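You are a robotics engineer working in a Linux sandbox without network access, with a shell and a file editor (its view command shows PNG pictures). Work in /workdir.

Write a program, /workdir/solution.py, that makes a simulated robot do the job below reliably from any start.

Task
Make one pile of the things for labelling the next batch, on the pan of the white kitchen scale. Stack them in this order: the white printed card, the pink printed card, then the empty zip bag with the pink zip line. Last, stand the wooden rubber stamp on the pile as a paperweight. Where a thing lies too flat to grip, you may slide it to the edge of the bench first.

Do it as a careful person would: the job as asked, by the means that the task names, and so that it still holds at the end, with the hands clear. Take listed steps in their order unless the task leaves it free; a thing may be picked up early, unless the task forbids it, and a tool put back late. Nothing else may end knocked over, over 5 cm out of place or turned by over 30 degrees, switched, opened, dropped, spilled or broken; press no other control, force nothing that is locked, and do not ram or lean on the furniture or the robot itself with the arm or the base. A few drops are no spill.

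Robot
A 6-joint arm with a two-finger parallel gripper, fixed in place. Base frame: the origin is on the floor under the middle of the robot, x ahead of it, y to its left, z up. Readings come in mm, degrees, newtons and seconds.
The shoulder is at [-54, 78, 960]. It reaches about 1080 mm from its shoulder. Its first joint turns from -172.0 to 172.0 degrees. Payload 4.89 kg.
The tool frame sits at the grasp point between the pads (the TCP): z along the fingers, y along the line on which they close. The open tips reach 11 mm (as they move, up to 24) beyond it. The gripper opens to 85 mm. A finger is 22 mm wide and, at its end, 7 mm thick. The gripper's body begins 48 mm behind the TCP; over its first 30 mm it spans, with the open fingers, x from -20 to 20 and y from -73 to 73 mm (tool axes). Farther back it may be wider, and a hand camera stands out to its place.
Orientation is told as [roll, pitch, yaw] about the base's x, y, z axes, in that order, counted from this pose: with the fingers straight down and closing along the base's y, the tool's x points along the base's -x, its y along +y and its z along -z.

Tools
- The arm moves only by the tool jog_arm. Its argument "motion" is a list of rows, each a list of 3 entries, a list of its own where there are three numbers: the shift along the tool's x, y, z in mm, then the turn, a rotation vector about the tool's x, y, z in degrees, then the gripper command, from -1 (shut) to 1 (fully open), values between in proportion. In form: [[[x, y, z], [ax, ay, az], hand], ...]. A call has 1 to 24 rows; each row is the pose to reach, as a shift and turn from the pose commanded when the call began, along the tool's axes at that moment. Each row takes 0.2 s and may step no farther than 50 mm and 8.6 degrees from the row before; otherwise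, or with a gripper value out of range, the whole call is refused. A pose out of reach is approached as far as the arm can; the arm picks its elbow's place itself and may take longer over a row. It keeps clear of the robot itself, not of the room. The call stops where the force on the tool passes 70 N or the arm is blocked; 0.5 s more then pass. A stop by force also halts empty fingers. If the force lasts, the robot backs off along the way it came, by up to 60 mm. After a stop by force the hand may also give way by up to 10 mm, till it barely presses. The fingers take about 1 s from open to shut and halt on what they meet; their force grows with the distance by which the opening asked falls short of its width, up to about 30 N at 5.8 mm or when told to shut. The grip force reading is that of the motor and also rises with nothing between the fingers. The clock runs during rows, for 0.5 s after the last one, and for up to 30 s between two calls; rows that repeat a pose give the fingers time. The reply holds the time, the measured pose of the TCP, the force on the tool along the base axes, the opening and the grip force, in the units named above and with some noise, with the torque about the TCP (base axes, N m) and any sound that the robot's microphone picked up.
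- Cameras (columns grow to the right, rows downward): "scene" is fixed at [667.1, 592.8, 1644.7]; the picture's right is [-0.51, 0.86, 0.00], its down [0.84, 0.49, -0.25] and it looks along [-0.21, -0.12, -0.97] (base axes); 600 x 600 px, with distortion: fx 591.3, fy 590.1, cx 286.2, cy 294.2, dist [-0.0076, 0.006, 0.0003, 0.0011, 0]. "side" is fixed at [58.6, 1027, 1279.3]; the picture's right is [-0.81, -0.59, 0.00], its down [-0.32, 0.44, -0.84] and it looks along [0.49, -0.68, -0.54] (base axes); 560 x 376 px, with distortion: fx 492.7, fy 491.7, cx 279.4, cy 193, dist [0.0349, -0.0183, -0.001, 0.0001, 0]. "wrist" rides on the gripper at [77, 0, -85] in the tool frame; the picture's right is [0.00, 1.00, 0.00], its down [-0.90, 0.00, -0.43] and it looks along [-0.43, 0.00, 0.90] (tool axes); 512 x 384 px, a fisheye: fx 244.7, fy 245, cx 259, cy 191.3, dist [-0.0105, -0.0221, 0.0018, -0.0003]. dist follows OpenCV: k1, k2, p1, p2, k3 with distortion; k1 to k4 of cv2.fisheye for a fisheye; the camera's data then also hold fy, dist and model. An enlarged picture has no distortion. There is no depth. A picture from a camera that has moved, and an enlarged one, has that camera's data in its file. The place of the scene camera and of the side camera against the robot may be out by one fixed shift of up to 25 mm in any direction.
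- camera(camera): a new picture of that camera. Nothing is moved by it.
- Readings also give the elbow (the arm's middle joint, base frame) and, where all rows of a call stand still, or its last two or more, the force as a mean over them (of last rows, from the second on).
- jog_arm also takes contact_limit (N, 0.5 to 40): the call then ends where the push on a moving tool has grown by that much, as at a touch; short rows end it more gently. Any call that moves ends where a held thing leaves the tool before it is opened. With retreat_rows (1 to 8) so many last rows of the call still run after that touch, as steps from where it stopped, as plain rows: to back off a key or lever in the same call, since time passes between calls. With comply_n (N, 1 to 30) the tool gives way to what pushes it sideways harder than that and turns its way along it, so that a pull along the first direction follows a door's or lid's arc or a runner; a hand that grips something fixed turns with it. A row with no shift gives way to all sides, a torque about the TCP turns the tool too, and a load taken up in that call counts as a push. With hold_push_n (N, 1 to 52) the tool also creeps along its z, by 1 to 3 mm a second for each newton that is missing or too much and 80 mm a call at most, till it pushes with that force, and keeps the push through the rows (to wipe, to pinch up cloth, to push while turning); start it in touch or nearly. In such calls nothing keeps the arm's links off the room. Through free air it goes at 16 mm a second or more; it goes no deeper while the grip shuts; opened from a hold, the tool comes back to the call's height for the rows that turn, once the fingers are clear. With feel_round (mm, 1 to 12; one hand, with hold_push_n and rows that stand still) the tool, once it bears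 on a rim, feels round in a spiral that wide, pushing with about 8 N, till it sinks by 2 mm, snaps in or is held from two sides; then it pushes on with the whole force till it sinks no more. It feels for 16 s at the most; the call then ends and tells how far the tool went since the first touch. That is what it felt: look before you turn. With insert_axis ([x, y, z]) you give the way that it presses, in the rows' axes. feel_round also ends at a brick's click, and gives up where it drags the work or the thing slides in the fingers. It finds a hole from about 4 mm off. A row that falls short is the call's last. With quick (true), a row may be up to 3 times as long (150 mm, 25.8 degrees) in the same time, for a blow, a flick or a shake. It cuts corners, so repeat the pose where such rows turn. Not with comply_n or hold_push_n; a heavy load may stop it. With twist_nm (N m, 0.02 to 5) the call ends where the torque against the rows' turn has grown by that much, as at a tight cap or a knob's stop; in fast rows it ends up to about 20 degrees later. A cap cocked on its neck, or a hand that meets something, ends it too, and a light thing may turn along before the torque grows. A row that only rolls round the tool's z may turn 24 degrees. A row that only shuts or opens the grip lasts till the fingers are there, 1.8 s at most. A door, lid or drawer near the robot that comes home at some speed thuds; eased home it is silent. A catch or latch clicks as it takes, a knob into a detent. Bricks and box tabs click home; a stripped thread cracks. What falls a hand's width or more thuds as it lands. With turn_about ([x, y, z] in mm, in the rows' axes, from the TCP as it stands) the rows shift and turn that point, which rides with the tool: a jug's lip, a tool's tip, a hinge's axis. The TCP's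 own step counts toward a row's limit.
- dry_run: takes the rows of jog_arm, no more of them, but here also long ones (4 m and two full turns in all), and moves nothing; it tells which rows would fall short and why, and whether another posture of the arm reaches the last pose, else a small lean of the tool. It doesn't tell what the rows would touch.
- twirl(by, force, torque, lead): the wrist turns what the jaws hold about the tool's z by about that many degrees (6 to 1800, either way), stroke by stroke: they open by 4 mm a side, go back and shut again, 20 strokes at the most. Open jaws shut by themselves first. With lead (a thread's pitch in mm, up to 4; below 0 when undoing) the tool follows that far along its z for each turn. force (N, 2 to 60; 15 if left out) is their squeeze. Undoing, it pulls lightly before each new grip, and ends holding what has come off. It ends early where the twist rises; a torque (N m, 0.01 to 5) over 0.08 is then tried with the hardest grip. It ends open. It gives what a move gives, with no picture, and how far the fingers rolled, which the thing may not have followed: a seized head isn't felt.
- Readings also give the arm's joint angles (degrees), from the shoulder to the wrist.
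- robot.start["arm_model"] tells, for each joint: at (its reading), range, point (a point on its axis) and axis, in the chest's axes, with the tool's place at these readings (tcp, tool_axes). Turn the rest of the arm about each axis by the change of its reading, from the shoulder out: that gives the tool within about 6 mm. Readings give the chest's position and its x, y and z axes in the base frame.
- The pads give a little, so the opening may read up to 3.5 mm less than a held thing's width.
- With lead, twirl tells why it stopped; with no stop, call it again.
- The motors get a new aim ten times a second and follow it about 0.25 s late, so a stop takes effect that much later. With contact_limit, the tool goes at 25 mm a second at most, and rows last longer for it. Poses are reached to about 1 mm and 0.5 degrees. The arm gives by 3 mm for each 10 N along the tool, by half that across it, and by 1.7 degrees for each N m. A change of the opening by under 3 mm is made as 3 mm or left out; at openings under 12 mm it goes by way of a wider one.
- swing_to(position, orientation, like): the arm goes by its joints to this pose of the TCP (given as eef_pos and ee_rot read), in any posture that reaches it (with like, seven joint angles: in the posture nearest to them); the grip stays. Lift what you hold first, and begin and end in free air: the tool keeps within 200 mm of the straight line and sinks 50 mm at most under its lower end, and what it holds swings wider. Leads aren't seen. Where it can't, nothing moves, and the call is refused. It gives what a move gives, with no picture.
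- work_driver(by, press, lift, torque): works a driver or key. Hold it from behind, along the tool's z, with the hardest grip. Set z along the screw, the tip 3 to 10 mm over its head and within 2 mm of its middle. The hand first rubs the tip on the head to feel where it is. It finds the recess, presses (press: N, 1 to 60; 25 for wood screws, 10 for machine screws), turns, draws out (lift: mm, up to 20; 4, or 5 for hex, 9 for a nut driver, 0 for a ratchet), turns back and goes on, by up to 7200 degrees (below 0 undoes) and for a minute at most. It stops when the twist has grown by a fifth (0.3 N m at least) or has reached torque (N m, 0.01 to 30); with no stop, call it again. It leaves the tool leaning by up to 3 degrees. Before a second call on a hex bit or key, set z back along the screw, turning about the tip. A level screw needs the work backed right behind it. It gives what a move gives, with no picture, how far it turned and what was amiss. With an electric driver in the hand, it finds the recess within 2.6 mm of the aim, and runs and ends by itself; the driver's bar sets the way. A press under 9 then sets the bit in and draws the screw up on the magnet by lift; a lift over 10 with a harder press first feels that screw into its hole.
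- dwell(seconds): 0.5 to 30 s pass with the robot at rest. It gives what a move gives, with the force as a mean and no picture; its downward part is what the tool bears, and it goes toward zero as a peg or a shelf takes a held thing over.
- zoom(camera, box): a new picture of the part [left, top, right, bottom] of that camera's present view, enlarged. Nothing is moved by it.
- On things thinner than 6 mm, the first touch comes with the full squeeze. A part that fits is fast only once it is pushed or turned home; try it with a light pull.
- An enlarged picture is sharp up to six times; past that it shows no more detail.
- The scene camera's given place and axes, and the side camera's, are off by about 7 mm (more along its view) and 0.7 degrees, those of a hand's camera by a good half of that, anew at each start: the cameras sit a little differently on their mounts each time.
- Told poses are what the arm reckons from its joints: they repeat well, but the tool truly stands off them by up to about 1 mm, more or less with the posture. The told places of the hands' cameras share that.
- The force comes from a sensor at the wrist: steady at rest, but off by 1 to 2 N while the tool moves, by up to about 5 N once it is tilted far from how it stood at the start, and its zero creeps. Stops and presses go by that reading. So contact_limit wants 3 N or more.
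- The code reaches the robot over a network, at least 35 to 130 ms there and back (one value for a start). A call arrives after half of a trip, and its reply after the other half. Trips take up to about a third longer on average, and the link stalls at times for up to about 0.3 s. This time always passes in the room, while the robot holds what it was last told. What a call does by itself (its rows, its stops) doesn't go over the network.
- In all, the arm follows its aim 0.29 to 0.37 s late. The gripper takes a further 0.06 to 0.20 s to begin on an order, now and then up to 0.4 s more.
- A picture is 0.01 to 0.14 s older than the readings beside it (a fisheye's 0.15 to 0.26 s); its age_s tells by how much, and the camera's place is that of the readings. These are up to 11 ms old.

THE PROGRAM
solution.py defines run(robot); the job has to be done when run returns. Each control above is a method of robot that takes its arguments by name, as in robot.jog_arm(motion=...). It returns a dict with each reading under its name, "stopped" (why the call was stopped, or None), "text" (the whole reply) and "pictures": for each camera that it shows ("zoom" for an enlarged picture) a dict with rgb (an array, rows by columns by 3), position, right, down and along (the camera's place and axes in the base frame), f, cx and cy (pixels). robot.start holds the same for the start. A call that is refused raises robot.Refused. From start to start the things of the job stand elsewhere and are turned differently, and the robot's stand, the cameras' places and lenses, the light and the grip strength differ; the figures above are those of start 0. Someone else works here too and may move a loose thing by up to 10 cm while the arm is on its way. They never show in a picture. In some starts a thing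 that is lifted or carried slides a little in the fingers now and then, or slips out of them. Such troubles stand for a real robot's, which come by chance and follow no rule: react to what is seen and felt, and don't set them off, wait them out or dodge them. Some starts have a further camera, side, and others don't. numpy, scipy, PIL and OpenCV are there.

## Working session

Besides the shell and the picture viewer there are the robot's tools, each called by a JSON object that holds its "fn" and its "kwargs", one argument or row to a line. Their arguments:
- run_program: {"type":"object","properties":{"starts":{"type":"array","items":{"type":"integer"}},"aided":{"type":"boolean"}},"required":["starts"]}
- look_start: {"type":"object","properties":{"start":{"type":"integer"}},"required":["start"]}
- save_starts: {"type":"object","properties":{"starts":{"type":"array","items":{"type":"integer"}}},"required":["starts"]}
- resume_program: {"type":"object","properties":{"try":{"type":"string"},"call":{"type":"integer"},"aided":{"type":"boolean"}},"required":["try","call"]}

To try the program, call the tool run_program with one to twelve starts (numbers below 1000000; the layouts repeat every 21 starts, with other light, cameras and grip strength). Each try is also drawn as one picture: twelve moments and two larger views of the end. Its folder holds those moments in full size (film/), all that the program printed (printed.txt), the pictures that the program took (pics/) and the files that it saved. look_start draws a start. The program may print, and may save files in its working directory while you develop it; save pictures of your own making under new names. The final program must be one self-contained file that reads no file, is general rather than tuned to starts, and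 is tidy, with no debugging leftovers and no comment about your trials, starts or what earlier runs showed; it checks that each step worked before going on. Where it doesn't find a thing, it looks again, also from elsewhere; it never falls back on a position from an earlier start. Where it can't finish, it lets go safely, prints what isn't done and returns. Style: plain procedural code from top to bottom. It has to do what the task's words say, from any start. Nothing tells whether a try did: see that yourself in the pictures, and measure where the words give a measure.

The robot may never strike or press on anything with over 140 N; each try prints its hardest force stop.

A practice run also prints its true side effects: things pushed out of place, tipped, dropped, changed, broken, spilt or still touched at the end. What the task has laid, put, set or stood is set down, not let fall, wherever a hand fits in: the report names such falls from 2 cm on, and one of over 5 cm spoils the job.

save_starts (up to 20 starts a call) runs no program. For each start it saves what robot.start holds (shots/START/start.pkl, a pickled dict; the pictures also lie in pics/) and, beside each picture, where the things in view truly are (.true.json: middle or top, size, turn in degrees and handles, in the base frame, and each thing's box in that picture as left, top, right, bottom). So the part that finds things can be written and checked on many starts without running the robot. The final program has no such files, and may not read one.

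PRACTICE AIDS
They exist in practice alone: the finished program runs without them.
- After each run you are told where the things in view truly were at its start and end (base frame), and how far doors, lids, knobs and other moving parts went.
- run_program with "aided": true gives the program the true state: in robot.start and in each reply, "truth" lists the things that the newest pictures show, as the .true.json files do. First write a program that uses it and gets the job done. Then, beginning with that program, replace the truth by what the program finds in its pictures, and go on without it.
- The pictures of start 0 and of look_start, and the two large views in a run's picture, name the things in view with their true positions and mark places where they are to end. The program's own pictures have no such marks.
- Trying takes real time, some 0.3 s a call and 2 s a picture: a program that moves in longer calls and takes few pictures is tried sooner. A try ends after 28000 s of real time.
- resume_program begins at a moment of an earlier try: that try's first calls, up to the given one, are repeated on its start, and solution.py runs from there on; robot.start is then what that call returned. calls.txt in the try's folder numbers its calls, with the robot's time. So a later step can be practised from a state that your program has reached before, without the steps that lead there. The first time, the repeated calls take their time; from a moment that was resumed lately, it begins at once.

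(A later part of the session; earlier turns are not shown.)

View /workdir/runs/019_start33/film.png

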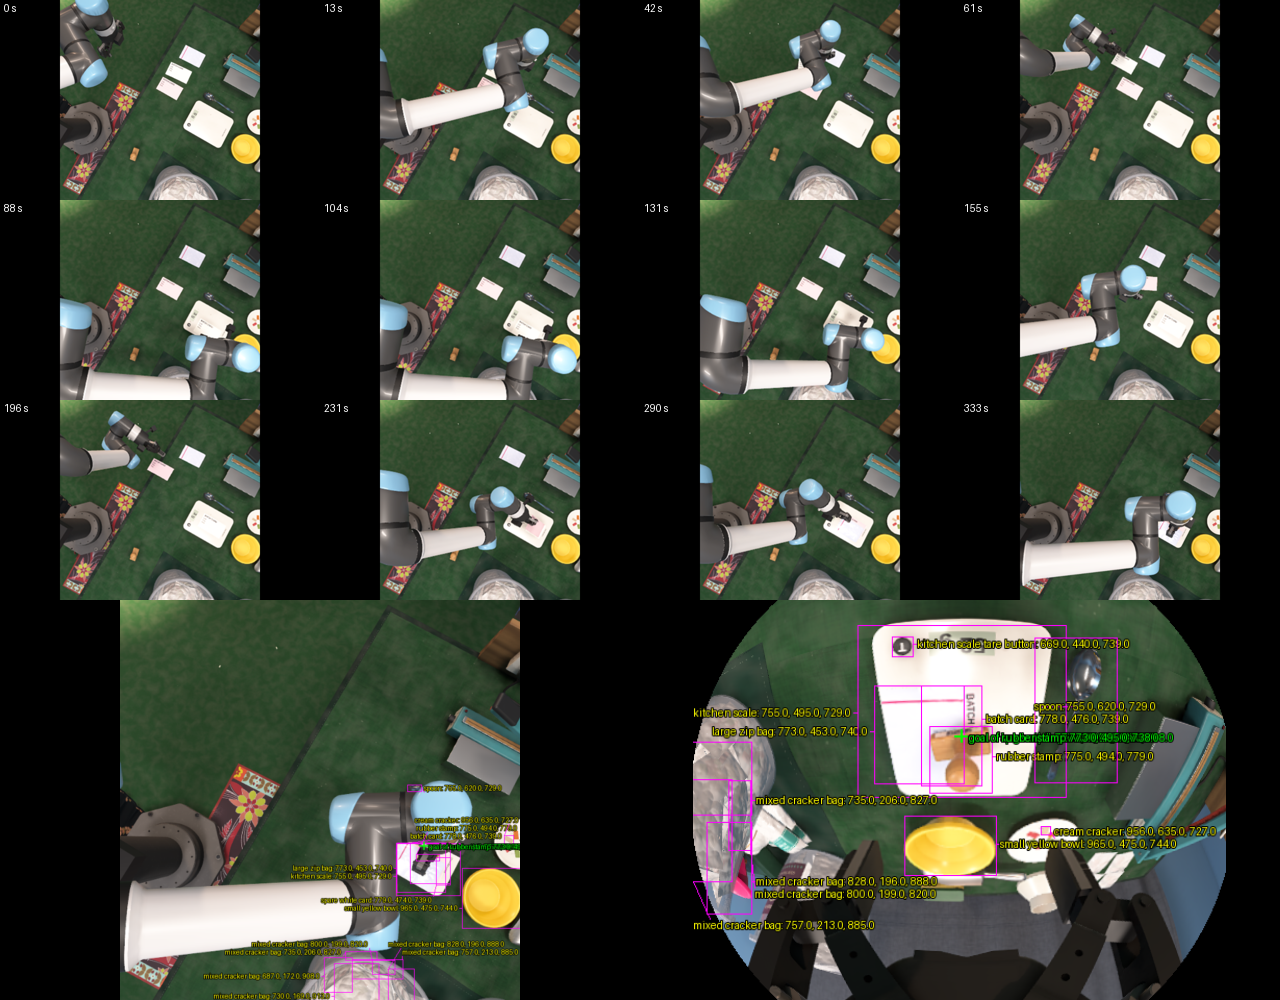

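```bash
cd /workdir && sed -n 1,480p w/sol.py
```

```text
"""Pile the white card, the pink card and the zip bag on the scale's pan, then stand the stamp on top.

Each sheet is slid over the bench's edge, taken by its faces and laid down far end first.
Lengths are in mm, angles in degrees, places in the robot's base frame.
"""

from types import SimpleNamespace

import cv2
import numpy as np
from scipy.optimize import least_squares, minimize
from scipy.spatial.transform import Rotation

UP = np.array([0.0, 0.0, 1.0])
FINGERS_DOWN = np.diag([-1.0, 1.0, -1.0])

# The workplace. Outlines are length, width and corner radius.
BENCH = 720.0
EDGE_TAPE = 14.0
CARD = (127.0, 76.0, 0.0)
BAG = (125.0, 85.0, 0.0)
SCALE = (220.0, 170.0, 15.0)
PAN_LEVEL = BENCH + 18.0
PAN_SHIFT = 18.0
KNOB_HEIGHT = 62.0
KNOB_RADIUS = 16.0

# How the stamp can rest, as turns about z and y: standing, or fallen on a side or an end of its block.
POSTURES = {"upright": (0, 0), "side": (0, -90), "end": (90, -108)}

# Heights of the tool, tilts of the fingers below level, and finger openings.
TRAVEL_LEVEL = BENCH + 305.0
HOVER = 140.0
SCOOP_TILT = 22.0
LAY_TILT = 46.0
PRESS_GAP = 30.0
SCOOP_GAP = 50.0
STAMP_GAP = 70.0
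WIDE = 85.0

PILE = ("white card", "pink card", "zip bag", "stamp")
ANY_YAW = np.arange(-90, 90, 5)


class Unfinished(Exception):
    """A step could not be done."""


# ---------------------------------------------------------------- geometry


def heading(yaw):
    return np.array([np.cos(np.radians(yaw)), np.sin(np.radians(yaw)), 0.0])


def wrapped(angle, period=360.0):
    return (angle + period / 2) % period - period / 2


def at_level(point, z):
    return np.array([point[0], point[1], z], float)


def apart(a, b):
    return float(np.hypot(a[0] - b[0], a[1] - b[1]))


def outside(points, size, centre, yaw):
    """Distance of points from a rounded rectangle, negative within it."""
    local = (points - centre) @ np.c_[heading(yaw), heading(yaw + 90)]
    beyond = np.abs(local) - np.array(size[:2]) / 2 + size[2]
    return np.linalg.norm(np.maximum(beyond, 0), axis=-1) + np.minimum(beyond.max(-1), 0) - size[2]


def rim(size, centre, yaw, count=30):
    """Points along the four straight sides of an outline, and their outward normals."""
    points, normals = [], []
    for side in range(4):
        normal, along = heading(yaw + 90 * side), heading(yaw + 90 * side + 90)
        half = size[1 - side % 2] / 2 - size[2] - 3
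        points += [centre + normal * size[side % 2] / 2 + t * along for t in np.linspace(-half, half, count)]
        normals += [normal] * count
    return np.array(points), np.array(normals)


def edgewise(yaw, tilt):
    """Tool axes with the fingers pointing along yaw, tilt below level, one finger over the other."""
    z = heading(yaw) * np.cos(np.radians(tilt)) - UP * np.sin(np.radians(tilt))
    x = heading(yaw + 90)
    return np.c_[x, np.cross(z, x), z]


def leaning(yaw, lean=0.0):
    """Tool axes with the fingers side by side, pointing down and by lean towards yaw."""
    return Rotation.from_euler("yz", [-lean, yaw], degrees=True).as_matrix() @ FINGERS_DOWN


def tip_reach(gap):
    """How far the fingertips reach beyond the TCP at this opening."""
    return np.interp(gap, [0, 30, 45, 60, 75, 85], [24, 23.7, 22, 19, 15, 11])


def by_lower_tip(tip, axes, gap):
    """The TCP's place when the lower fingertip of an edgewise tool is at tip."""
    return tip - tip_reach(gap) * axes[:, 2] + gap / 2 * axes[:, 1]


def inland(job, points):
    """How far points lie inside the bench's edge."""
    return (points - job.edge) @ heading(job.inward)


def ashore(job, point, distance):
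    """The point moved in or out till it lies at distance inside the bench's edge."""
    return point + (distance - inland(job, point)) * heading(job.inward)


def on_scale(job, point):
    return outside(point, SCALE, job.scale, job.scale_yaw) < 0


def pan_centre(job):
    return job.scale + PAN_SHIFT * heading(job.scale_yaw)


def pile_yaw(job):
    """The direction of the pan's side that leads most nearly away from the bench's edge."""
    return job.inward + wrapped(job.scale_yaw - job.inward, 90)


# ---------------------------------------------------------------- arm


def tool_pose(job):
    turn = Rotation.from_euler("xyz", job.reading["ee_rot"], degrees=True)
    return np.array(job.reading["eef_pos"], float), turn.as_matrix() @ FINGERS_DOWN


def follow(job, stops, **options):
    """Go straight through stops (place, axes, opening, mm per row). False if halted or out of reach."""
    place, axes = tool_pose(job)
    rows = []
    for goal, goal_axes, gap, pace in stops:
        turn = Rotation.from_matrix(axes.T @ goal_axes).as_rotvec()
        count = int(max(np.linalg.norm(goal - place) / pace, np.degrees(np.linalg.norm(turn)) / 7.5)) + 1
        for part in np.arange(1, count + 1) / count:
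            rows.append((place + part * (goal - place), axes @ Rotation.from_rotvec(part * turn).as_matrix(), gap))
        place, axes = goal, goal_axes
    for first in range(0, len(rows), 24):
        place, axes = tool_pose(job)
        batch = rows[first:first + 24]
        motion = [[(axes.T @ (goal - place)).tolist(),
                   Rotation.from_matrix(axes.T @ goal_axes).as_rotvec(degrees=True).tolist(),
                   float(2 * gap / WIDE - 1)] for goal, goal_axes, gap in batch]
        job.reading = job.robot.jog_arm(motion=motion, **options)
        job.gap = batch[-1][2]
        if job.reading["stopped"] or apart(tool_pose(job)[0], batch[-1][0]) > 6:
            return False
    return True


def move(job, place, axes=None, gap=None, pace=42, **options):
    axes = tool_pose(job)[1] if axes is None else axes
    return follow(job, [(place, axes, job.gap if gap is None else gap, pace)], **options)


def rise(job, level):
    place = tool_pose(job)[0]
    if place[2] < level - 5:
        move(job, at_level(place, level))


def travel(job, place, axes, gap, level):
    """Go to place by a way that keeps at level or above."""
    start, start_axes = tool_pose(job)
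    stops = [(at_level(start, level), start_axes, job.gap, 42)] if start[2] < level - 5 else []
    if place[2] < level - 5:
        stops.append((at_level(place, level), axes, gap, 42))
    return follow(job, stops + [(place, axes, gap, 42)] * 3)


def set_fingers(job, gap):
    """Open or shut on the spot and return the opening reached."""
    place, axes = tool_pose(job)
    follow(job, [(place, axes, gap, 42)] * 3)
    return job.reading["opening"]


def touch_down(job, depth):
    """Sink until something is felt. False if nothing is met within depth."""
    move(job, tool_pose(job)[0] - depth * UP, pace=4, contact_limit=3)
    return bool(job.reading["stopped"])


def holding(job):
    return job.gap == 0 and job.reading["opening"] > 0.7


# ---------------------------------------------------------------- pictures


def remounted(pic, mount):
    """The picture with its camera shifted and turned on its mount."""
    axes = np.c_[pic["right"], pic["down"], pic["along"]]
    turned = axes @ Rotation.from_rotvec(mount[3:], degrees=True).as_matrix()
    return dict(pic, position=pic["position"] + axes @ mount[:3],
                right=turned[:, 0], down=turned[:, 1], along=turned[:, 2])


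def project(pic, points):
    offset = points - pic["position"]
    x, y, z = offset @ pic["right"], offset @ pic["down"], offset @ pic["along"]
    k = np.append(pic.get("dist", []), np.zeros(4))
    radius = np.hypot(x, y) + 1e-9
    if pic.get("model") == "fisheye":
        t = np.arctan2(radius, z)
        gain = t * (1 + k[0] * t**2 + k[1] * t**4 + k[2] * t**6 + k[3] * t**8) / radius
    else:
        z = np.maximum(z, 1.0)
        t = np.minimum(radius / z, 1.0)
        gain = (1 + k[0] * t**2 + k[1] * t**4) / z
    return np.stack([pic["cx"] + pic["f"] * x * gain, pic["cy"] + pic.get("fy", pic["f"]) * y * gain], -1)


def grid(centre, reach, step, yaw=0.0):
    """Level points round centre; rows run along yaw."""
    along, across = (step * np.arange(-int(r / step), int(r / step) + 1) for r in np.broadcast_to(reach, 2))
    return centre + along[:, None, None] * heading(yaw) + across[None, :, None] * heading(yaw + 90)


def sample(pic, layer, points):
    """What a layer of the picture shows at these points of the room; 0 out of view."""
    pixels = project(pic, points).astype(np.float32)
    return cv2.remap(layer, pixels[..., 0], pixels[..., 1], cv2.INTER_LINEAR)


def snap(job):
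    return remounted(job.robot.camera(camera="wrist")["pictures"]["wrist"], job.mount)


def enlarge(job, pic, centre, reach, yaw=0.0):
    """A close-up of the area round centre in the present wrist picture, or that picture if it lies outside."""
    pixels = project(pic, grid(centre, reach, 4, yaw)).reshape(-1, 2)
    low = np.maximum(pixels.min(0), 0).astype(int)
    high = np.minimum(pixels.max(0) + 1, pic["rgb"].shape[1::-1]).astype(int)
    if (high - low).min() < 16:
        return pic
    return remounted(job.robot.zoom(camera="wrist", box=[*low.tolist(), *high.tolist()])["pictures"]["zoom"], job.mount)


def colours(pic):
    return cv2.GaussianBlur(pic["rgb"].astype(np.float32), (0, 0), 0.7)


def greenness(pic):
    red, green, blue = cv2.split(colours(pic))
    return (green - (red + blue) / 2) / (green + 10)


def paleness(pic):
    """1 on paper and the scale, -1 on the cloth, 0 where the hand or the lens's rim may hide them."""
    level = colours(pic).min(2)
    green = greenness(pic) > 0.2
    cloth = np.median(level[green]) if green.any() else 40.0
    white = max(np.percentile(level, 99), cloth + 80)
    pale = np.clip(((level - cloth) / (white - cloth) - 0.4) / 0.2, -1, 1).astype(np.float32)
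    if pic.get("model") == "fisheye":
        rows, columns = np.indices(level.shape)
        pale[(rows > pic["cy"] + 20) & ~green & (pale < 0.5)] = 0
        pale[np.hypot(rows - pic["cy"], columns - pic["cx"]) > pic["f"]] = 0
    return pale


def woodiness(pic):
    hue, saturation, value = cv2.split(cv2.cvtColor(colours(pic), cv2.COLOR_RGB2HSV))
    return ((hue > 16) & (hue < 42) & (saturation > 0.32) & (value > 50)).astype(np.float32)


def marks(pic, points, zipped):
    """Thin marks on a pale ground at points 1 mm apart: a pink zip line, or else dark print."""
    red, green, blue = cv2.split(sample(pic, colours(pic), points))
    brush = np.ones((7, 7), np.uint8)
    ground = cv2.morphologyEx(green, cv2.MORPH_CLOSE, brush)
    if zipped:
        mark = cv2.morphologyEx(red - green, cv2.MORPH_TOPHAT, brush) / (ground + 20) - 0.1
    else:
        mark = cv2.morphologyEx(red, cv2.MORPH_BLACKHAT, brush) / (ground + 20) - 0.05
    return cv2.GaussianBlur(np.maximum(mark, 0) * (ground > 100), (0, 0), 1.5)


def pinkness(job, pic, centre):
    """The paper's tint, from a close-up that holds nothing else and so is exposed for it."""
    for _ in range(3):
        close = enlarge(job, pic, centre, 24)
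        paper = cv2.morphologyEx(sample(close, colours(close), grid(centre, 24, 1)), cv2.MORPH_CLOSE, np.ones((5, 5)))
        rgb = paper[paper[..., 1] <= np.percentile(paper[..., 1], 25)]
        if np.median(rgb[:, 1]) < 220 or np.median(rgb[:, 0]) < 250:
            break
    return float(np.median((rgb[:, 0] + rgb[:, 2]) / (rgb[:, 1] + 1) - 2))


# ---------------------------------------------------------------- finding things in a picture


def peaks(points, scores, yaws, least, spacing):
    """The best places in a stack of score maps, one map for each yaw, as (place, yaw, score)."""
    best, which = scores.max(0), scores.argmax(0)
    found = []
    while best.max() > least and len(found) < 10:
        at = np.unravel_index(best.argmax(), best.shape)
        found.append((points[at], float(yaws[which[at]]), float(best[at])))
        best[np.linalg.norm(points - points[at], axis=-1) < spacing] = 0
    return found


def fit_outline(pic, pale, size, centre, yaw):
    """Settle an outline on the pale area's borders; the score is the share of it that is seen."""
    offsets = np.arange(-5.0, 6.0)
    weights = -offsets * np.exp(-0.5 * (offsets / 2.5) ** 2)
    points, normals = rim(size, np.zeros(3), 0.0)

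    def misfit(x):
        glow = 3 * np.tanh(x[3] / 3)
        local = points[:, None] + (offsets + glow)[:, None] * normals[:, None]
        probes = centre + [x[0], x[1], 0] + local @ np.array([heading(yaw + x[2]), heading(yaw + x[2] + 90), UP])
        return -np.mean(sample(pic, pale, probes) @ weights) / np.abs(weights).sum()

    options = dict(initial_simplex=np.vstack([np.zeros(4), 2 * np.eye(4)]), xatol=0.03, fatol=1e-3)
    best = minimize(misfit, np.zeros(4), method="Nelder-Mead", options=options)
    return centre + [best.x[0], best.x[1], 0], float(yaw + best.x[2]), -float(best.fun)


def outlines(pic, size, centre, reach, least, yaws=ANY_YAW):
    """Pale things of this size within reach of centre, best first, as (centre, yaw, score)."""
    step, blur = 3, 4.0
    pale = paleness(pic)
    margin = int((np.hypot(size[0], size[1]) / 2 + 3 * blur) / step)
    points = grid(centre, reach + margin * step, step)
    chart = sample(pic, pale, points)
    scores = []
    for yaw in yaws:
        distance = outside(grid(np.zeros(3), margin * step, step), size, np.zeros(3), yaw)
        kernel = -distance * np.exp(-0.5 * (distance / blur) ** 2)
        scores.append(cv2.matchTemplate(chart, (kernel / np.abs(kernel).sum()).astype(np.float32), cv2.TM_CCORR))
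    rough = peaks(points[margin:-margin, margin:-margin], np.array(scores), yaws, 0.7 * least, 0.8 * size[1])
    found = []
    for fit in sorted((fit_outline(pic, pale, size, place, yaw) for place, yaw, _ in rough), key=lambda fit: -fit[2]):
        filled = np.mean(sample(pic, pale, grid(fit[0], np.array(size[:2]) / 2 - 4, 3, fit[1])) > -0.5)
        if fit[2] > least and filled > 0.85 and all(apart(fit[0], other[0]) > 40 for other in found):
            found.append(fit)
    return found


def marked_places(pic, sheet, centre, reach):
    """Where the sheet's own print or zip line shows, on any ground, as (centre, yaw, score)."""
    margin = 76
    points = grid(centre, reach + margin, 1)
    chart = marks(pic, points, sheet.zipped)
    middle = (np.array(sheet.marks.shape[::-1]) - 1) / 2
    yaws = np.arange(-180, 180, 3)
    scores = []
    for yaw in yaws:
        turn = cv2.getRotationMatrix2D(middle.tolist(), float(yaw), 1.0)
        turn[:, 2] += margin - middle
        pattern, area = (cv2.warpAffine(layer, turn, (2 * margin + 1,) * 2)
                         for layer in (sheet.marks, np.ones_like(sheet.marks)))
        own = np.sum(pattern**2)
        seen = cv2.matchTemplate(chart**2, area, cv2.TM_CCORR)
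        scores.append(cv2.matchTemplate(chart, pattern, cv2.TM_CCORR) / np.sqrt(own * np.maximum(seen, 0.1 * own)))
    return peaks(points[margin:-margin, margin:-margin], np.array(scores), yaws, 0.65, 40)


def has_zip_line(close, centre, yaw):
    line = marks(close, grid(centre, (58, 34), 1, yaw), True)
    return np.median(line, axis=1).max() > 0.03


def find_edge(pics, centre):
    """The bench's edge on the robot's side of centre, from its dark tape, as (point, inward yaw) or None."""
    layers = [np.where(paleness(pic) > -0.5, 0, np.clip(greenness(pic) - 0.3, -0.2, 0)) for pic in pics]
    best = (0.075, None)
    for yaw in np.arange(-20, 20.1, 0.5):
        points = grid(at_level(centre, BENCH) - 100 * heading(yaw), (150, 200), 1, yaw)[:, ::4]
        profile = sum(sample(pic, layer, points).mean(1) for pic, layer in zip(pics, layers))
        step = np.convolve(profile, np.r_[np.ones(6), 0, -np.ones(6)] / 6, "valid")
        if step.max() > best[0]:
            best = (step.max(), (points[step.argmax() + 6].mean(0) - EDGE_TAPE * heading(yaw), yaw))
    return best[1]


def stamp_parts(posture):
    """Corner points of the block, neck and knob from the point under the knob; a fallen block lies along x."""
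    block = [[x, y, z] for x in (-15.5, 15.5) for y in (-30.5, 30.5) for z in (5, 16)]
    profiles = [(16, 7.5), (35, 7.5)], [(35, 7.5), (52, 15), (62, 16), (71, 12), (78, 1)]
    turned = [[r * heading(a) + z * UP for z, r in profile for a in range(0, 360, 30)] for profile in profiles]
    turn = Rotation.from_euler("zy", POSTURES[posture], degrees=True)
    height = KNOB_HEIGHT if posture == "upright" else KNOB_RADIUS
    return [turn.apply(np.array(part) - KNOB_HEIGHT * UP) + height * UP for part in [block] + turned]


def fit_stamp(eye, blob, level, posture):
    """Fit the stamp's silhouette, as seen from eye, to a blob of level points on a 1 mm grid."""
    middle, corner = blob.mean(0), blob.min(0) - 40
    cells = np.rint(blob - corner).astype(int)
    parts = stamp_parts(posture)

    def misfit(x):
        drawn = np.zeros(cells.max(0)[:2] + 40, np.uint8)
        for part in parts:
            rays = at_level(x, level) + part @ np.array([heading(x[2]), heading(x[2] + 90), UP]) - eye
            shadow = eye + rays * ((middle[2] - eye[2]) / rays[:, 2])[:, None] - corner
            cv2.fillConvexPoly(drawn, cv2.convexHull((16 * shadow[:, 1::-1]).astype(np.int32)), 1, shift=4)
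        shared = np.count_nonzero(drawn[cells[:, 0], cells[:, 1]])
        return -shared / (len(cells) + np.count_nonzero(drawn) - shared)

    upright = posture == "upright"
    body = eye + (middle - eye) * (level + (35 if upright else 18) - eye[2]) / (middle[2] - eye[2])
    guesses = [np.append((body - (0 if upright else 28) * heading(yaw))[:2], yaw)
               for yaw in range(0, 180 if upright else 360, 45)]
    fits = [minimize(misfit, guess, method="Nelder-Mead",
                     options=dict(initial_simplex=guess + np.vstack([np.zeros(3), np.diag([8, 8, 20])]), xatol=0.2))
            for guess in guesses]
    best = min(fits, key=lambda fit: fit.fun)
    return SimpleNamespace(place=at_level(best.x, level), yaw=best.x[2], upright=upright, score=-best.fun)


def spot_stamp(job, pic, centre, reach, postures=tuple(POSTURES)):
    """The stamp, standing or fallen, within reach of centre, or None."""
    points = grid(at_level(centre, BENCH + 35), reach, 1)
    wood = (sample(pic, woodiness(pic), points) > 0.5) & (inland(job, points) > -20)
    wood &= np.linalg.norm(points - at_level(centre, BENCH + 35), axis=-1) < reach
    brush = cv2.getStructuringElement(cv2.MORPH_ELLIPSE, (15, 15))
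    _, labels, stats, _ = cv2.connectedComponentsWithStats(cv2.morphologyEx(np.uint8(wood), cv2.MORPH_CLOSE, brush))
    fits = []
    for label in np.flatnonzero((stats[:, 4] > 800) & (stats[:, 4] < 10000)):
        blob = points[labels == label]
        for posture in postures:
            fit = fit_stamp(pic["position"], blob, BENCH, posture)
            fits.append(fit_stamp(pic["position"], blob, PAN_LEVEL + 2, posture) if on_scale(job, fit.place) else fit)
    return max((fit for fit in fits if fit.score > 0.67), key=lambda fit: fit.score + 0.03 * fit.upright, default=None)


# ---------------------------------------------------------------- getting to know the bench


def look_down(job, place, height, yaw, gap, level=0.0):
    """A wrist picture with the camera straight over place and the tool at height over the bench."""
    axes = leaning(yaw)
    travel(job, at_level(place, BENCH + height) - 77 * axes[:, 0], axes, gap, level)
    return snap(job)


def viewpoints(job):
    """Places to look for the sheets from: where the scene camera sees cards, then an arc round the robot."""
    pic = job.robot.camera(camera="scene")["pictures"]["scene"]
    middle = pic["position"] + pic["along"] * (BENCH - pic["position"][2]) / pic["along"][2]
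    cards = [centre for centre, _, _ in outlines(pic, CARD, middle, 600, 0.65)]
    return ([np.mean(cards, axis=0)] if cards else []) + [650 * heading(yaw) for yaw in (60, 40, 20, 0, -25)]


def spot_sheets(pic, place):
    """The outlines of the two cards and the bag, or None unless all three are seen."""
    cards, bags = (outlines(pic, size, at_level(place, BENCH + 1), 330, 0.8) for size in (CARD, BAG))
    return cards[:2] + bags[:1] if len(cards) >= 2 and bags else None


def solve_mount(tracks):
    """The shift and turn of the wrist camera that make all sightings of each sheet agree."""
    def resighted(pic, points, mount):
        true = remounted(pic, mount)
        rays = (points - pic["position"]) @ np.c_[pic["right"], pic["down"], pic["along"]]
        rays = rays @ np.array([true["right"], true["down"], true["along"]])
        return true["position"] + rays * ((points[:, 2] - true["position"][2]) / rays[:, 2])[:, None]

    def residuals(mount):
        errors = [mount[:3] / 3.0, mount[3:] / 0.4]
        for track in tracks:
            seen = np.array([resighted(pic, points, mount) for pic, points in track])
            errors.append(np.ravel(seen - seen.mean(0)) / 0.5)
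        return np.concatenate(errors)
```

```bash
cd /workdir && sed -n 480,960p w/sol.py
```

```text
        return np.concatenate(errors)

    return least_squares(residuals, np.zeros(6), loss="soft_l1").x


def calibrate(job, pics, seen):
    """Set the camera's mount from pictures of the same outlines. False if one of them moved meanwhile."""
    tracks = []
    for size, (centre, yaw, _) in zip((CARD, CARD, BAG), seen):
        fits = [(pic, outlines(pic, size, centre, 21, 0.75, yaw + np.arange(-5, 6, 5))) for pic in pics]
        tracks.append([(pic, fit[0][0] + np.outer([-25, 25], heading(fit[0][1]))) for pic, fit in fits if fit])
    if sum(len(track) == len(pics) for track in tracks) < 2:
        return False
    job.mount = solve_mount([track for track in tracks if track])
    return True


def learn_sheets(job, pic, seen):
    """Tell the sheets apart and keep their marks. False if the picture leaves any doubt."""
    sheets = []
    for size, (centre, yaw, _) in zip((CARD, CARD, BAG), seen):
        fits = outlines(pic, size, centre, 21, 0.75, yaw + np.arange(-5, 6, 5))
        if not fits:
            return False
        centre, yaw, _ = fits[0]
        close = enlarge(job, pic, centre, (68, 48), yaw)
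        zipped = size == BAG
        if has_zip_line(close, centre, yaw) != zipped:
            return False
        pattern = marks(close, grid(centre, np.array(size[:2]) / 2 - 3, 1, yaw), zipped)
        tint = None if zipped else pinkness(job, pic, centre)
        sheets.append(SimpleNamespace(size=size, zipped=zipped, centre=centre, yaw=yaw, marks=pattern, tint=tint))
    white, pink = sorted(sheets[:2], key=lambda card: card.tint)
    job.sheets = [white, pink, sheets[2]]
    for layer, sheet in enumerate(job.sheets):
        sheet.layer, sheet.name = layer, PILE[layer]
    return pink.tint - white.tint > 0.04


def spot_scale(job, pic, centre, reach, least, yaws=ANY_YAW):
    """Update the scale's place from the picture. False if it isn't seen."""
    fits = outlines(pic, SCALE, at_level(centre, PAN_LEVEL), reach, least, yaws)
    if fits:
        job.scale = fits[0][0]
        job.scale_yaw += wrapped(fits[0][1] - job.scale_yaw, 180)
    return bool(fits)


def track_scale(job, pic):
    """Follow the scale, which may have been moved a little, in a picture that shows only part of it."""
    return spot_scale(job, pic, job.scale, 120, 0.33, job.scale_yaw + np.arange(-40, 41, 4))


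def learn_scale(job, overview):
    """Find the scale and the end at which it has its display."""
    places = [overview["position"] + 300 * heading(job.inward + turn) for turn in (0, -45, 45)]
    if spot_scale(job, overview, overview["position"], 450, 0.4):
        places.insert(0, job.scale - 40 * heading(job.inward))
    for place in places:
        pic = look_down(job, place, TRAVEL_LEVEL - BENCH, job.inward, WIDE, TRAVEL_LEVEL)
        if spot_scale(job, pic, place, 300, 0.8):
            shade = sample(pic, colours(pic)[..., 1], grid(job.scale, (100, 72), 2, job.scale_yaw))
            if shade[:15].std() < shade[-15:].std():
                job.scale_yaw += 180
            return
    raise Unfinished("the scale was not found")


def survey(job):
    """Find the sheets, the bench's edge, the scale and the stamp, and set the wrist camera right."""
    height = TRAVEL_LEVEL - BENCH
    rise(job, TRAVEL_LEVEL)
    for place in viewpoints(job):
        for _ in range(3):
            job.mount = np.zeros(6)
            overview = look_down(job, place, height, 0, WIDE, TRAVEL_LEVEL)
            seen = spot_sheets(overview, place)
            if seen is None:
                break
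            place = np.mean([centre for centre, _, _ in seen], axis=0)
            if apart(place, overview["position"]) > 100:
                continue
            turned = look_down(job, place + [0, 45, 0], HOVER + 30, -90, WIDE)
            low = look_down(job, place - [30, 0, 0], HOVER + 10, 0, WIDE)
            if not (calibrate(job, [overview, turned, low], seen) and learn_sheets(job, remounted(low, job.mount), seen)):
                continue
            overview = remounted(overview, job.mount)
            edge = find_edge([overview, remounted(turned, job.mount)], place)
            if edge is not None:
                job.edge, job.inward = edge
                learn_scale(job, overview)
                job.stamp = spot_stamp(job, overview, place, 430)
                return
    raise Unfinished("the two cards, the bag and the bench's edge were not all found")


# ---------------------------------------------------------------- sheets


def is_sheet(job, pic, sheet, centre, yaw):
    """Whether the thing at centre is this very sheet."""
    if sheet.zipped:
        return has_zip_line(enlarge(job, pic, centre, (68, 48), yaw), centre, yaw)
    tint = pinkness(job, pic, centre)
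    return sheet is min(job.sheets[:2], key=lambda card: abs(card.tint - tint))


def spot_sheet(job, pic, sheet, place):
    """Update the sheet's place from the picture: by its outline on the cloth, else by its marks."""
    place = at_level(place, (PAN_LEVEL if on_scale(job, place) else BENCH) + 1)
    for centre, yaw, _ in outlines(pic, sheet.size, at_level(place, BENCH + 1), 120, 0.8):
        if apart(centre, sheet.centre) < 10 or is_sheet(job, pic, sheet, centre, yaw):
            sheet.centre, sheet.yaw = centre, yaw
            return True
    for centre, yaw, _ in sorted(marked_places(enlarge(job, pic, place, 110), sheet, place, 70),
                                 key=lambda fit: apart(fit[0], place)):
        if sheet.zipped or is_sheet(job, pic, sheet, centre, yaw):
            sheet.centre, sheet.yaw = centre, yaw
            return True
    return False


def sight_sheet(job, sheet):
    """Look at the sheet from close above where it is thought to be."""
    place = sheet.centre
    gap = WIDE if on_scale(job, place) else PRESS_GAP
    pic = look_down(job, place + 22 * heading(job.inward + 90), HOVER + 10, job.inward - 90, gap, BENCH + HOVER)
    if on_scale(job, place):
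        track_scale(job, pic)
    return spot_sheet(job, pic, sheet, place)


def search_sheet(job, sheet):
    """Look for a lost sheet from high up: where it was, at the scale, and along the bench's edge."""
    shore = ashore(job, sheet.centre, 120)
    along = heading(job.inward + 90)
    for place in (sheet.centre, (shore + job.scale) / 2, job.scale, shore + 150 * along, shore - 200 * along):
        pic = look_down(job, place - 30 * heading(job.inward), TRAVEL_LEVEL - BENCH, job.inward, WIDE, TRAVEL_LEVEL)
        track_scale(job, pic)
        pale = [centre for centre, _, _ in outlines(pic, sheet.size, at_level(place, BENCH + 1), 240, 0.3)]
        if any(spot_sheet(job, pic, sheet, centre) for centre in pale + [place, pan_centre(job)]):
            return
    raise Unfinished(f"the {sheet.name} was not found")


def overhang(sheet):
    """How far a sheet is slid out: the limp bag would hang down if it went as far as a card."""
    return 28.0 if sheet.zipped else 36.0


def at_edge(job, sheet):
    out = sheet.size[0] / 2 - inland(job, sheet.centre)
    return abs(out - overhang(sheet)) < 5 and abs(wrapped(sheet.yaw - job.inward, 180)) < 6


def way_to_edge(job, sheet):
    """Poses (centre, yaw) by which the sheet reaches the edge end on, as clear of other things as can be."""
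    others = [(other.size, other.centre, other.yaw) for other in job.sheets if other is not sheet]
    others.append((SCALE, job.scale, job.scale_yaw))
    if job.stamp is not None:
        others.append(((150.0, 150.0, 75.0), job.stamp.place, 0.0))
    inward, along = heading(job.inward), heading(job.inward + 90)
    square = sheet.yaw + wrapped(job.inward - sheet.yaw, 180)
    out = (sheet.size[0] / 2 - overhang(sheet) - inland(job, sheet.centre)) * inward

    def cost(way):
        poses = [(sheet.centre, sheet.yaw)] + way
        crowding = 0.0
        for (start, start_yaw), (end, end_yaw) in zip(poses, poses[1:]):
            length = apart(start, end) + abs(end_yaw - start_yaw)
            for part in np.linspace(0.125, 1, 8):
                points = rim(sheet.size, start + part * (end - start), start_yaw + part * (end_yaw - start_yaw), 8)[0]
                crowding += length * (0.02 + sum(max(0, 6 - outside(points, *other).min()) for other in others))
        return crowding

    ways = [[(sheet.centre + out, square)]]
    for aside in np.arange(-160, 161, 10):
        lane = sheet.centre + aside * along
        ways += [[(lane, yaw), (lane + out, square)] for yaw in (sheet.yaw, square)]
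    return min(ways, key=cost)


def drag(job, sheet, way):
    """Press the sheet with both fingertips and move it through the poses of way."""
    yaw = job.inward + wrapped(sheet.yaw - job.inward, 180)
    lead = 0 if on_scale(job, sheet.centre) else 10
    press = sheet.centre + lead * heading(yaw) + tip_reach(PRESS_GAP) * UP
    axes = edgewise(yaw, 90)
    follow(job, [(press + 50 * UP, axes, PRESS_GAP, 42), (press + 10 * UP, axes, PRESS_GAP, 20)])
    if touch_down(job, 20):
        pic = snap(job)
        level = tool_pose(job)[0][2]
        shown = sample(pic, paleness(pic), grid(sheet.centre + 24 * heading(yaw + 90), (55, 7), 2, yaw))
        if np.mean(shown > -0.5) > 0.9:
            turned = [(sheet.centre, yaw)] * 3 + [(centre, yaw + goal - sheet.yaw) for centre, goal in way]
            follow(job, [(at_level(centre + lead * heading(goal), level), edgewise(goal, 90), PRESS_GAP, 9)
                         for centre, goal in turned], hold_push_n=5)
            sheet.centre, sheet.yaw = way[-1]
    move(job, tool_pose(job)[0] + 20 * UP, pace=12)


def scoop(job, sheet):
    """Take the overhanging end by its faces. Returns how deep it lies in the fingers, or None."""
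    inward = heading(job.inward)
    end = sheet.centre - sheet.size[0] / 2 * heading(job.inward + wrapped(sheet.yaw - job.inward, 180))
    out = -inland(job, end)
    brink = at_level(end + out * inward, BENCH)
    axes = edgewise(job.inward, SCOOP_TILT)

    def place(short, height):
        return by_lower_tip(brink - short * inward + height * UP, axes, SCOOP_GAP)

    follow(job, [(place(out + 16, 45), axes, SCOOP_GAP, 42), (place(out + 16, -23), axes, SCOOP_GAP, 25),
                 (place(12, -23), axes, SCOOP_GAP, 15)])
    move(job, place(3, -23), pace=5, contact_limit=4)
    short = (place(0, 0) - tool_pose(job)[0]) @ inward + (3 if job.reading["stopped"] else 0)
    follow(job, [(place(short, -23), axes, SCOOP_GAP, 6), (place(short, 1), axes, SCOOP_GAP, 6)])
    set_fingers(job, 0)
    if holding(job):
        return out - short + (-1 if sheet.zipped else 2)
    follow(job, [(place(short, 1), axes, SCOOP_GAP, 42), (place(out + 16, -10), axes, SCOOP_GAP, 15)])
    return None


def lay(job, sheet, depth):
    """Carry the held sheet to the pan, set its far end down and lower the rest after it."""
    free = sheet.size[0] - depth
    skid = -3 if sheet.zipped else 6 if sheet.layer else 12

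    def swing(angle, slack=0.0):
        """Where the fingertips hold the sheet at angle over its far end."""
        forward = heading(pile_yaw(job))
        far = pan_centre(job) + (sheet.size[0] / 2 - skid) * forward + 1.5 * sheet.layer * UP
        return far - (free * np.cos(np.radians(angle)) + slack) * forward + free * np.sin(np.radians(angle)) * UP

    def stop(tip, gap, pace):
        axes = edgewise(pile_yaw(job), LAY_TILT)
        return by_lower_tip(tip, axes, gap), axes, gap, pace

    first, last = (84, 22) if sheet.zipped else (54, 34)
    place, axes = tool_pose(job)
    inward = heading(job.inward)
    clear = 135 if sheet.zipped else 90
    way = [(place + 50 * UP + 10 * inward, axes, 0, 15), (place + clear * UP + 60 * inward, axes, 0, 20)]
    for _ in range(3):
        aimed = pan_centre(job)
        if not (follow(job, way + [stop(swing(first) + 23 * UP, 0, 25)]) and holding(job)):
            return False
        if not track_scale(job, snap(job)):
            move(job, tool_pose(job)[0] + 100 * UP, pace=25)
            if not track_scale(job, snap(job)):
                return False
        if apart(aimed, pan_centre(job)) < 8:
            break
        way = []
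    arc = [stop(swing(angle), 0, 14) for angle in np.linspace(first, last, 12 if sheet.zipped else 6)]
    if not follow(job, [stop(swing(first) + 5 * UP, 0, 12)] + arc):
        return False
    release = []
    for part in np.linspace(1 / 7, 1, 7):
        tip = swing(last + part * (5.5 - last), 4 * part if sheet.zipped else 0)
        release.append(stop(tip, 60 * part, 42))
    back = -heading(pile_yaw(job))
    follow(job, release + [stop(tip + 45 * back, 60, 6), stop(tip + 55 * back + 40 * UP, 60, 20)])
    sheet.centre, sheet.yaw = pan_centre(job) + UP, pile_yaw(job)
    return True


def pile_sheet(job, sheet):
    """Look at the sheet and take the next step with it, till it lies in the middle of the pan."""
    for _ in range(14):
        expected = sheet.centre
        if not sight_sheet(job, sheet):
            search_sheet(job, sheet)
        elif apart(sheet.centre, expected) > 40:
            continue
        elif on_scale(job, sheet.centre):
            if apart(sheet.centre, pan_centre(job)) < 18:
                return
            drag(job, sheet, [(pan_centre(job) + UP, sheet.yaw + wrapped(pile_yaw(job) - sheet.yaw, 90))])
        elif not at_edge(job, sheet):
            drag(job, sheet, way_to_edge(job, sheet))
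        else:
            depth = scoop(job, sheet)
            if depth is not None and not lay(job, sheet, depth):
                let_go(job)
    raise Unfinished(f"the {sheet.name} could not be laid on the pan")


# ---------------------------------------------------------------- stamp


def search_stamp(job):
    """Look for the stamp from high up, along the bench and round the scale."""
    for distance, aside in ((90, -200), (90, -380), (300, -50), (90, 50), (90, 280)):
        place = ashore(job, job.scale, distance) + aside * heading(job.inward + 90)
        pic = look_down(job, place, TRAVEL_LEVEL - BENCH, job.inward, WIDE, TRAVEL_LEVEL)
        track_scale(job, pic)
        job.stamp = spot_stamp(job, pic, place, 300)
        if job.stamp is not None:
            return
    raise Unfinished("the stamp was not found")


def sight_stamp(job, postures=tuple(POSTURES)):
    """Look for the stamp from where the tool stands. False if it isn't seen."""
    pic = snap(job)
    if apart(job.stamp.place, job.scale) < 200:
        track_scale(job, pic)
    job.stamp = spot_stamp(job, pic, job.stamp.place, 230, postures)
    return job.stamp is not None


def over_knob(job, axes, distance):
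    """The place on the tool's line of approach that lies at distance from the knob."""
    return job.stamp.place + (KNOB_HEIGHT if job.stamp.upright else KNOB_RADIUS) * UP - distance * axes[:, 2]


def grip_knob(job):
    if 26 < set_fingers(job, 0) < 35:
        return True
    set_fingers(job, STAMP_GAP)
    return False


def back_away(job):
    place, axes = tool_pose(job)
    move(job, place - 60 * axes[:, 2], pace=15)


def raise_stamp(job):
    """Take the fallen stamp by its knob, bring it in front of the scale and turn it upright there."""
    roll = job.reading["joint angles"][-1]
    turn = roll - np.clip(wrapped(roll + job.inward - job.stamp.yaw - 180), -165, 165)

    def turned(part):
        return leaning(job.inward + part * turn, -10 * part)

    axes, expected = turned(1), job.stamp
    high = at_level(expected.place, BENCH + HOVER)
    near = follow(job, [(high, turned(0.5), STAMP_GAP, 30), (over_knob(job, axes, 110), axes, STAMP_GAP, 30)],
                  contact_limit=12)
    if near and sight_stamp(job, ("side", "end")) and abs(wrapped(job.stamp.yaw - expected.yaw)) < 20:
        follow(job, [(over_knob(job, axes, 65), axes, STAMP_GAP, 20), (over_knob(job, axes, -5), axes, STAMP_GAP, 4)],
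               contact_limit=4)
        move(job, tool_pose(job)[0] - 9 * axes[:, 2])
        if grip_knob(job):
            lifted = at_level(tool_pose(job)[0], PAN_LEVEL + 45)
            spot = at_level(ashore(job, pan_centre(job), 80), lifted[2])
            if follow(job, [(lifted, axes, 0, 12), ((lifted + spot) / 2, turned(0.5), 0, 25), (spot, turned(0), 0, 25),
                            (at_level(spot, BENCH + 88), leaning(job.inward, 66), 0, 12)]) and holding(job):
                touch_down(job, 40)
                set_fingers(job, STAMP_GAP)
                move(job, tool_pose(job)[0] + 70 * UP, pace=12)
                job.stamp = SimpleNamespace(place=at_level(spot, BENCH), upright=True)
                return
    let_go(job)
    move(job, tool_pose(job)[0], turned(0.25))


def take_stamp(job, axes):
    """Close in on the standing stamp's knob, looking again on the way, and grip it."""
    for _ in range(3):
        expected = job.stamp
        move(job, over_knob(job, axes, 55), axes, STAMP_GAP, 30)
        if not (sight_stamp(job) and job.stamp.upright):
            break
        if apart(job.stamp.place, expected.place) < 8:
            move(job, over_knob(job, axes, 45))
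            if move(job, over_knob(job, axes, 0), pace=5, contact_limit=5) and grip_knob(job):
                return True
            break
    back_away(job)
    return False


def stand_stamp(job, axes):
    """Carry the held stamp along the bench and then in to the pile, set it down by feel and let go."""
    lifted = at_level(tool_pose(job)[0], PAN_LEVEL + KNOB_HEIGHT + 27)
    goal = at_level(pan_centre(job), lifted[2])
    lane = min(max(inland(job, lifted), 120), inland(job, goal) - 180)
    corners = [] if apart(lifted, goal) < 120 else [ashore(job, lifted, lane), ashore(job, goal, lane)]
    way = [(lifted, axes, 0, 12)] + [(place, axes, 0, 25) for place in corners + [goal]]
    if not (follow(job, way) and holding(job) and track_scale(job, snap(job))):
        return False
    if not (move(job, at_level(pan_centre(job), lifted[2]), pace=25) and touch_down(job, 45) and holding(job)):
        return False
    set_fingers(job, STAMP_GAP)
    job.stamp.place = pan_centre(job)
    back_away(job)
    return True


def weigh_down(job):
    """Look at the stamp and take the next step with it, till it stands in the middle of the pile."""
    axes = leaning(job.inward, 20)
    for _ in range(12):
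        if job.stamp is None:
            search_stamp(job)
        view, place = over_knob(job, axes, 130), tool_pose(job)[0]
        if apart(view, place) > 120:
            shore = ashore(job, place, min(inland(job, place), inland(job, view)))
            travel(job, at_level(shore, max(view[2], place[2])), axes, WIDE, view[2])
        move(job, view, axes, WIDE)
        expected = job.stamp
        if not sight_stamp(job) or apart(job.stamp.place, expected.place) > 40:
            continue
        if not job.stamp.upright:
            raise_stamp(job)
        elif apart(job.stamp.place, pan_centre(job)) < 12:
            return
        elif take_stamp(job, axes) and not stand_stamp(job, axes):
            job.stamp.place = at_level(tool_pose(job)[0], BENCH)
            let_go(job)
    raise Unfinished("the stamp could not be stood on the pile")


# ---------------------------------------------------------------- the job


def let_go(job):
    """Set down whatever is still held, open the fingers and draw back."""
    if holding(job):
        touch_down(job, max(tool_pose(job)[0][2] - BENCH - 25, 0))
    if job.gap == 0:
        set_fingers(job, STAMP_GAP)
        back_away(job)
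    rise(job, BENCH + HOVER)


def run(robot):
    job = SimpleNamespace(robot=robot, reading=robot.start, gap=WIDE, mount=np.zeros(6), edge=None, inward=0.0,
                          scale=None, scale_yaw=0.0, sheets=[], stamp=None)
    to_do = list(PILE)
    try:
        survey(job)
        for sheet in job.sheets:
            pile_sheet(job, sheet)
            to_do.remove(sheet.name)
        weigh_down(job)
        print("Done: the white card, the pink card and the zip bag lie on the pan, under the stamp.")
    except (Unfinished, robot.Refused) as trouble:
        let_go(job)
        print(f"Stopped: {trouble}. Not on the pile: {', '.join(to_do)}.")
```

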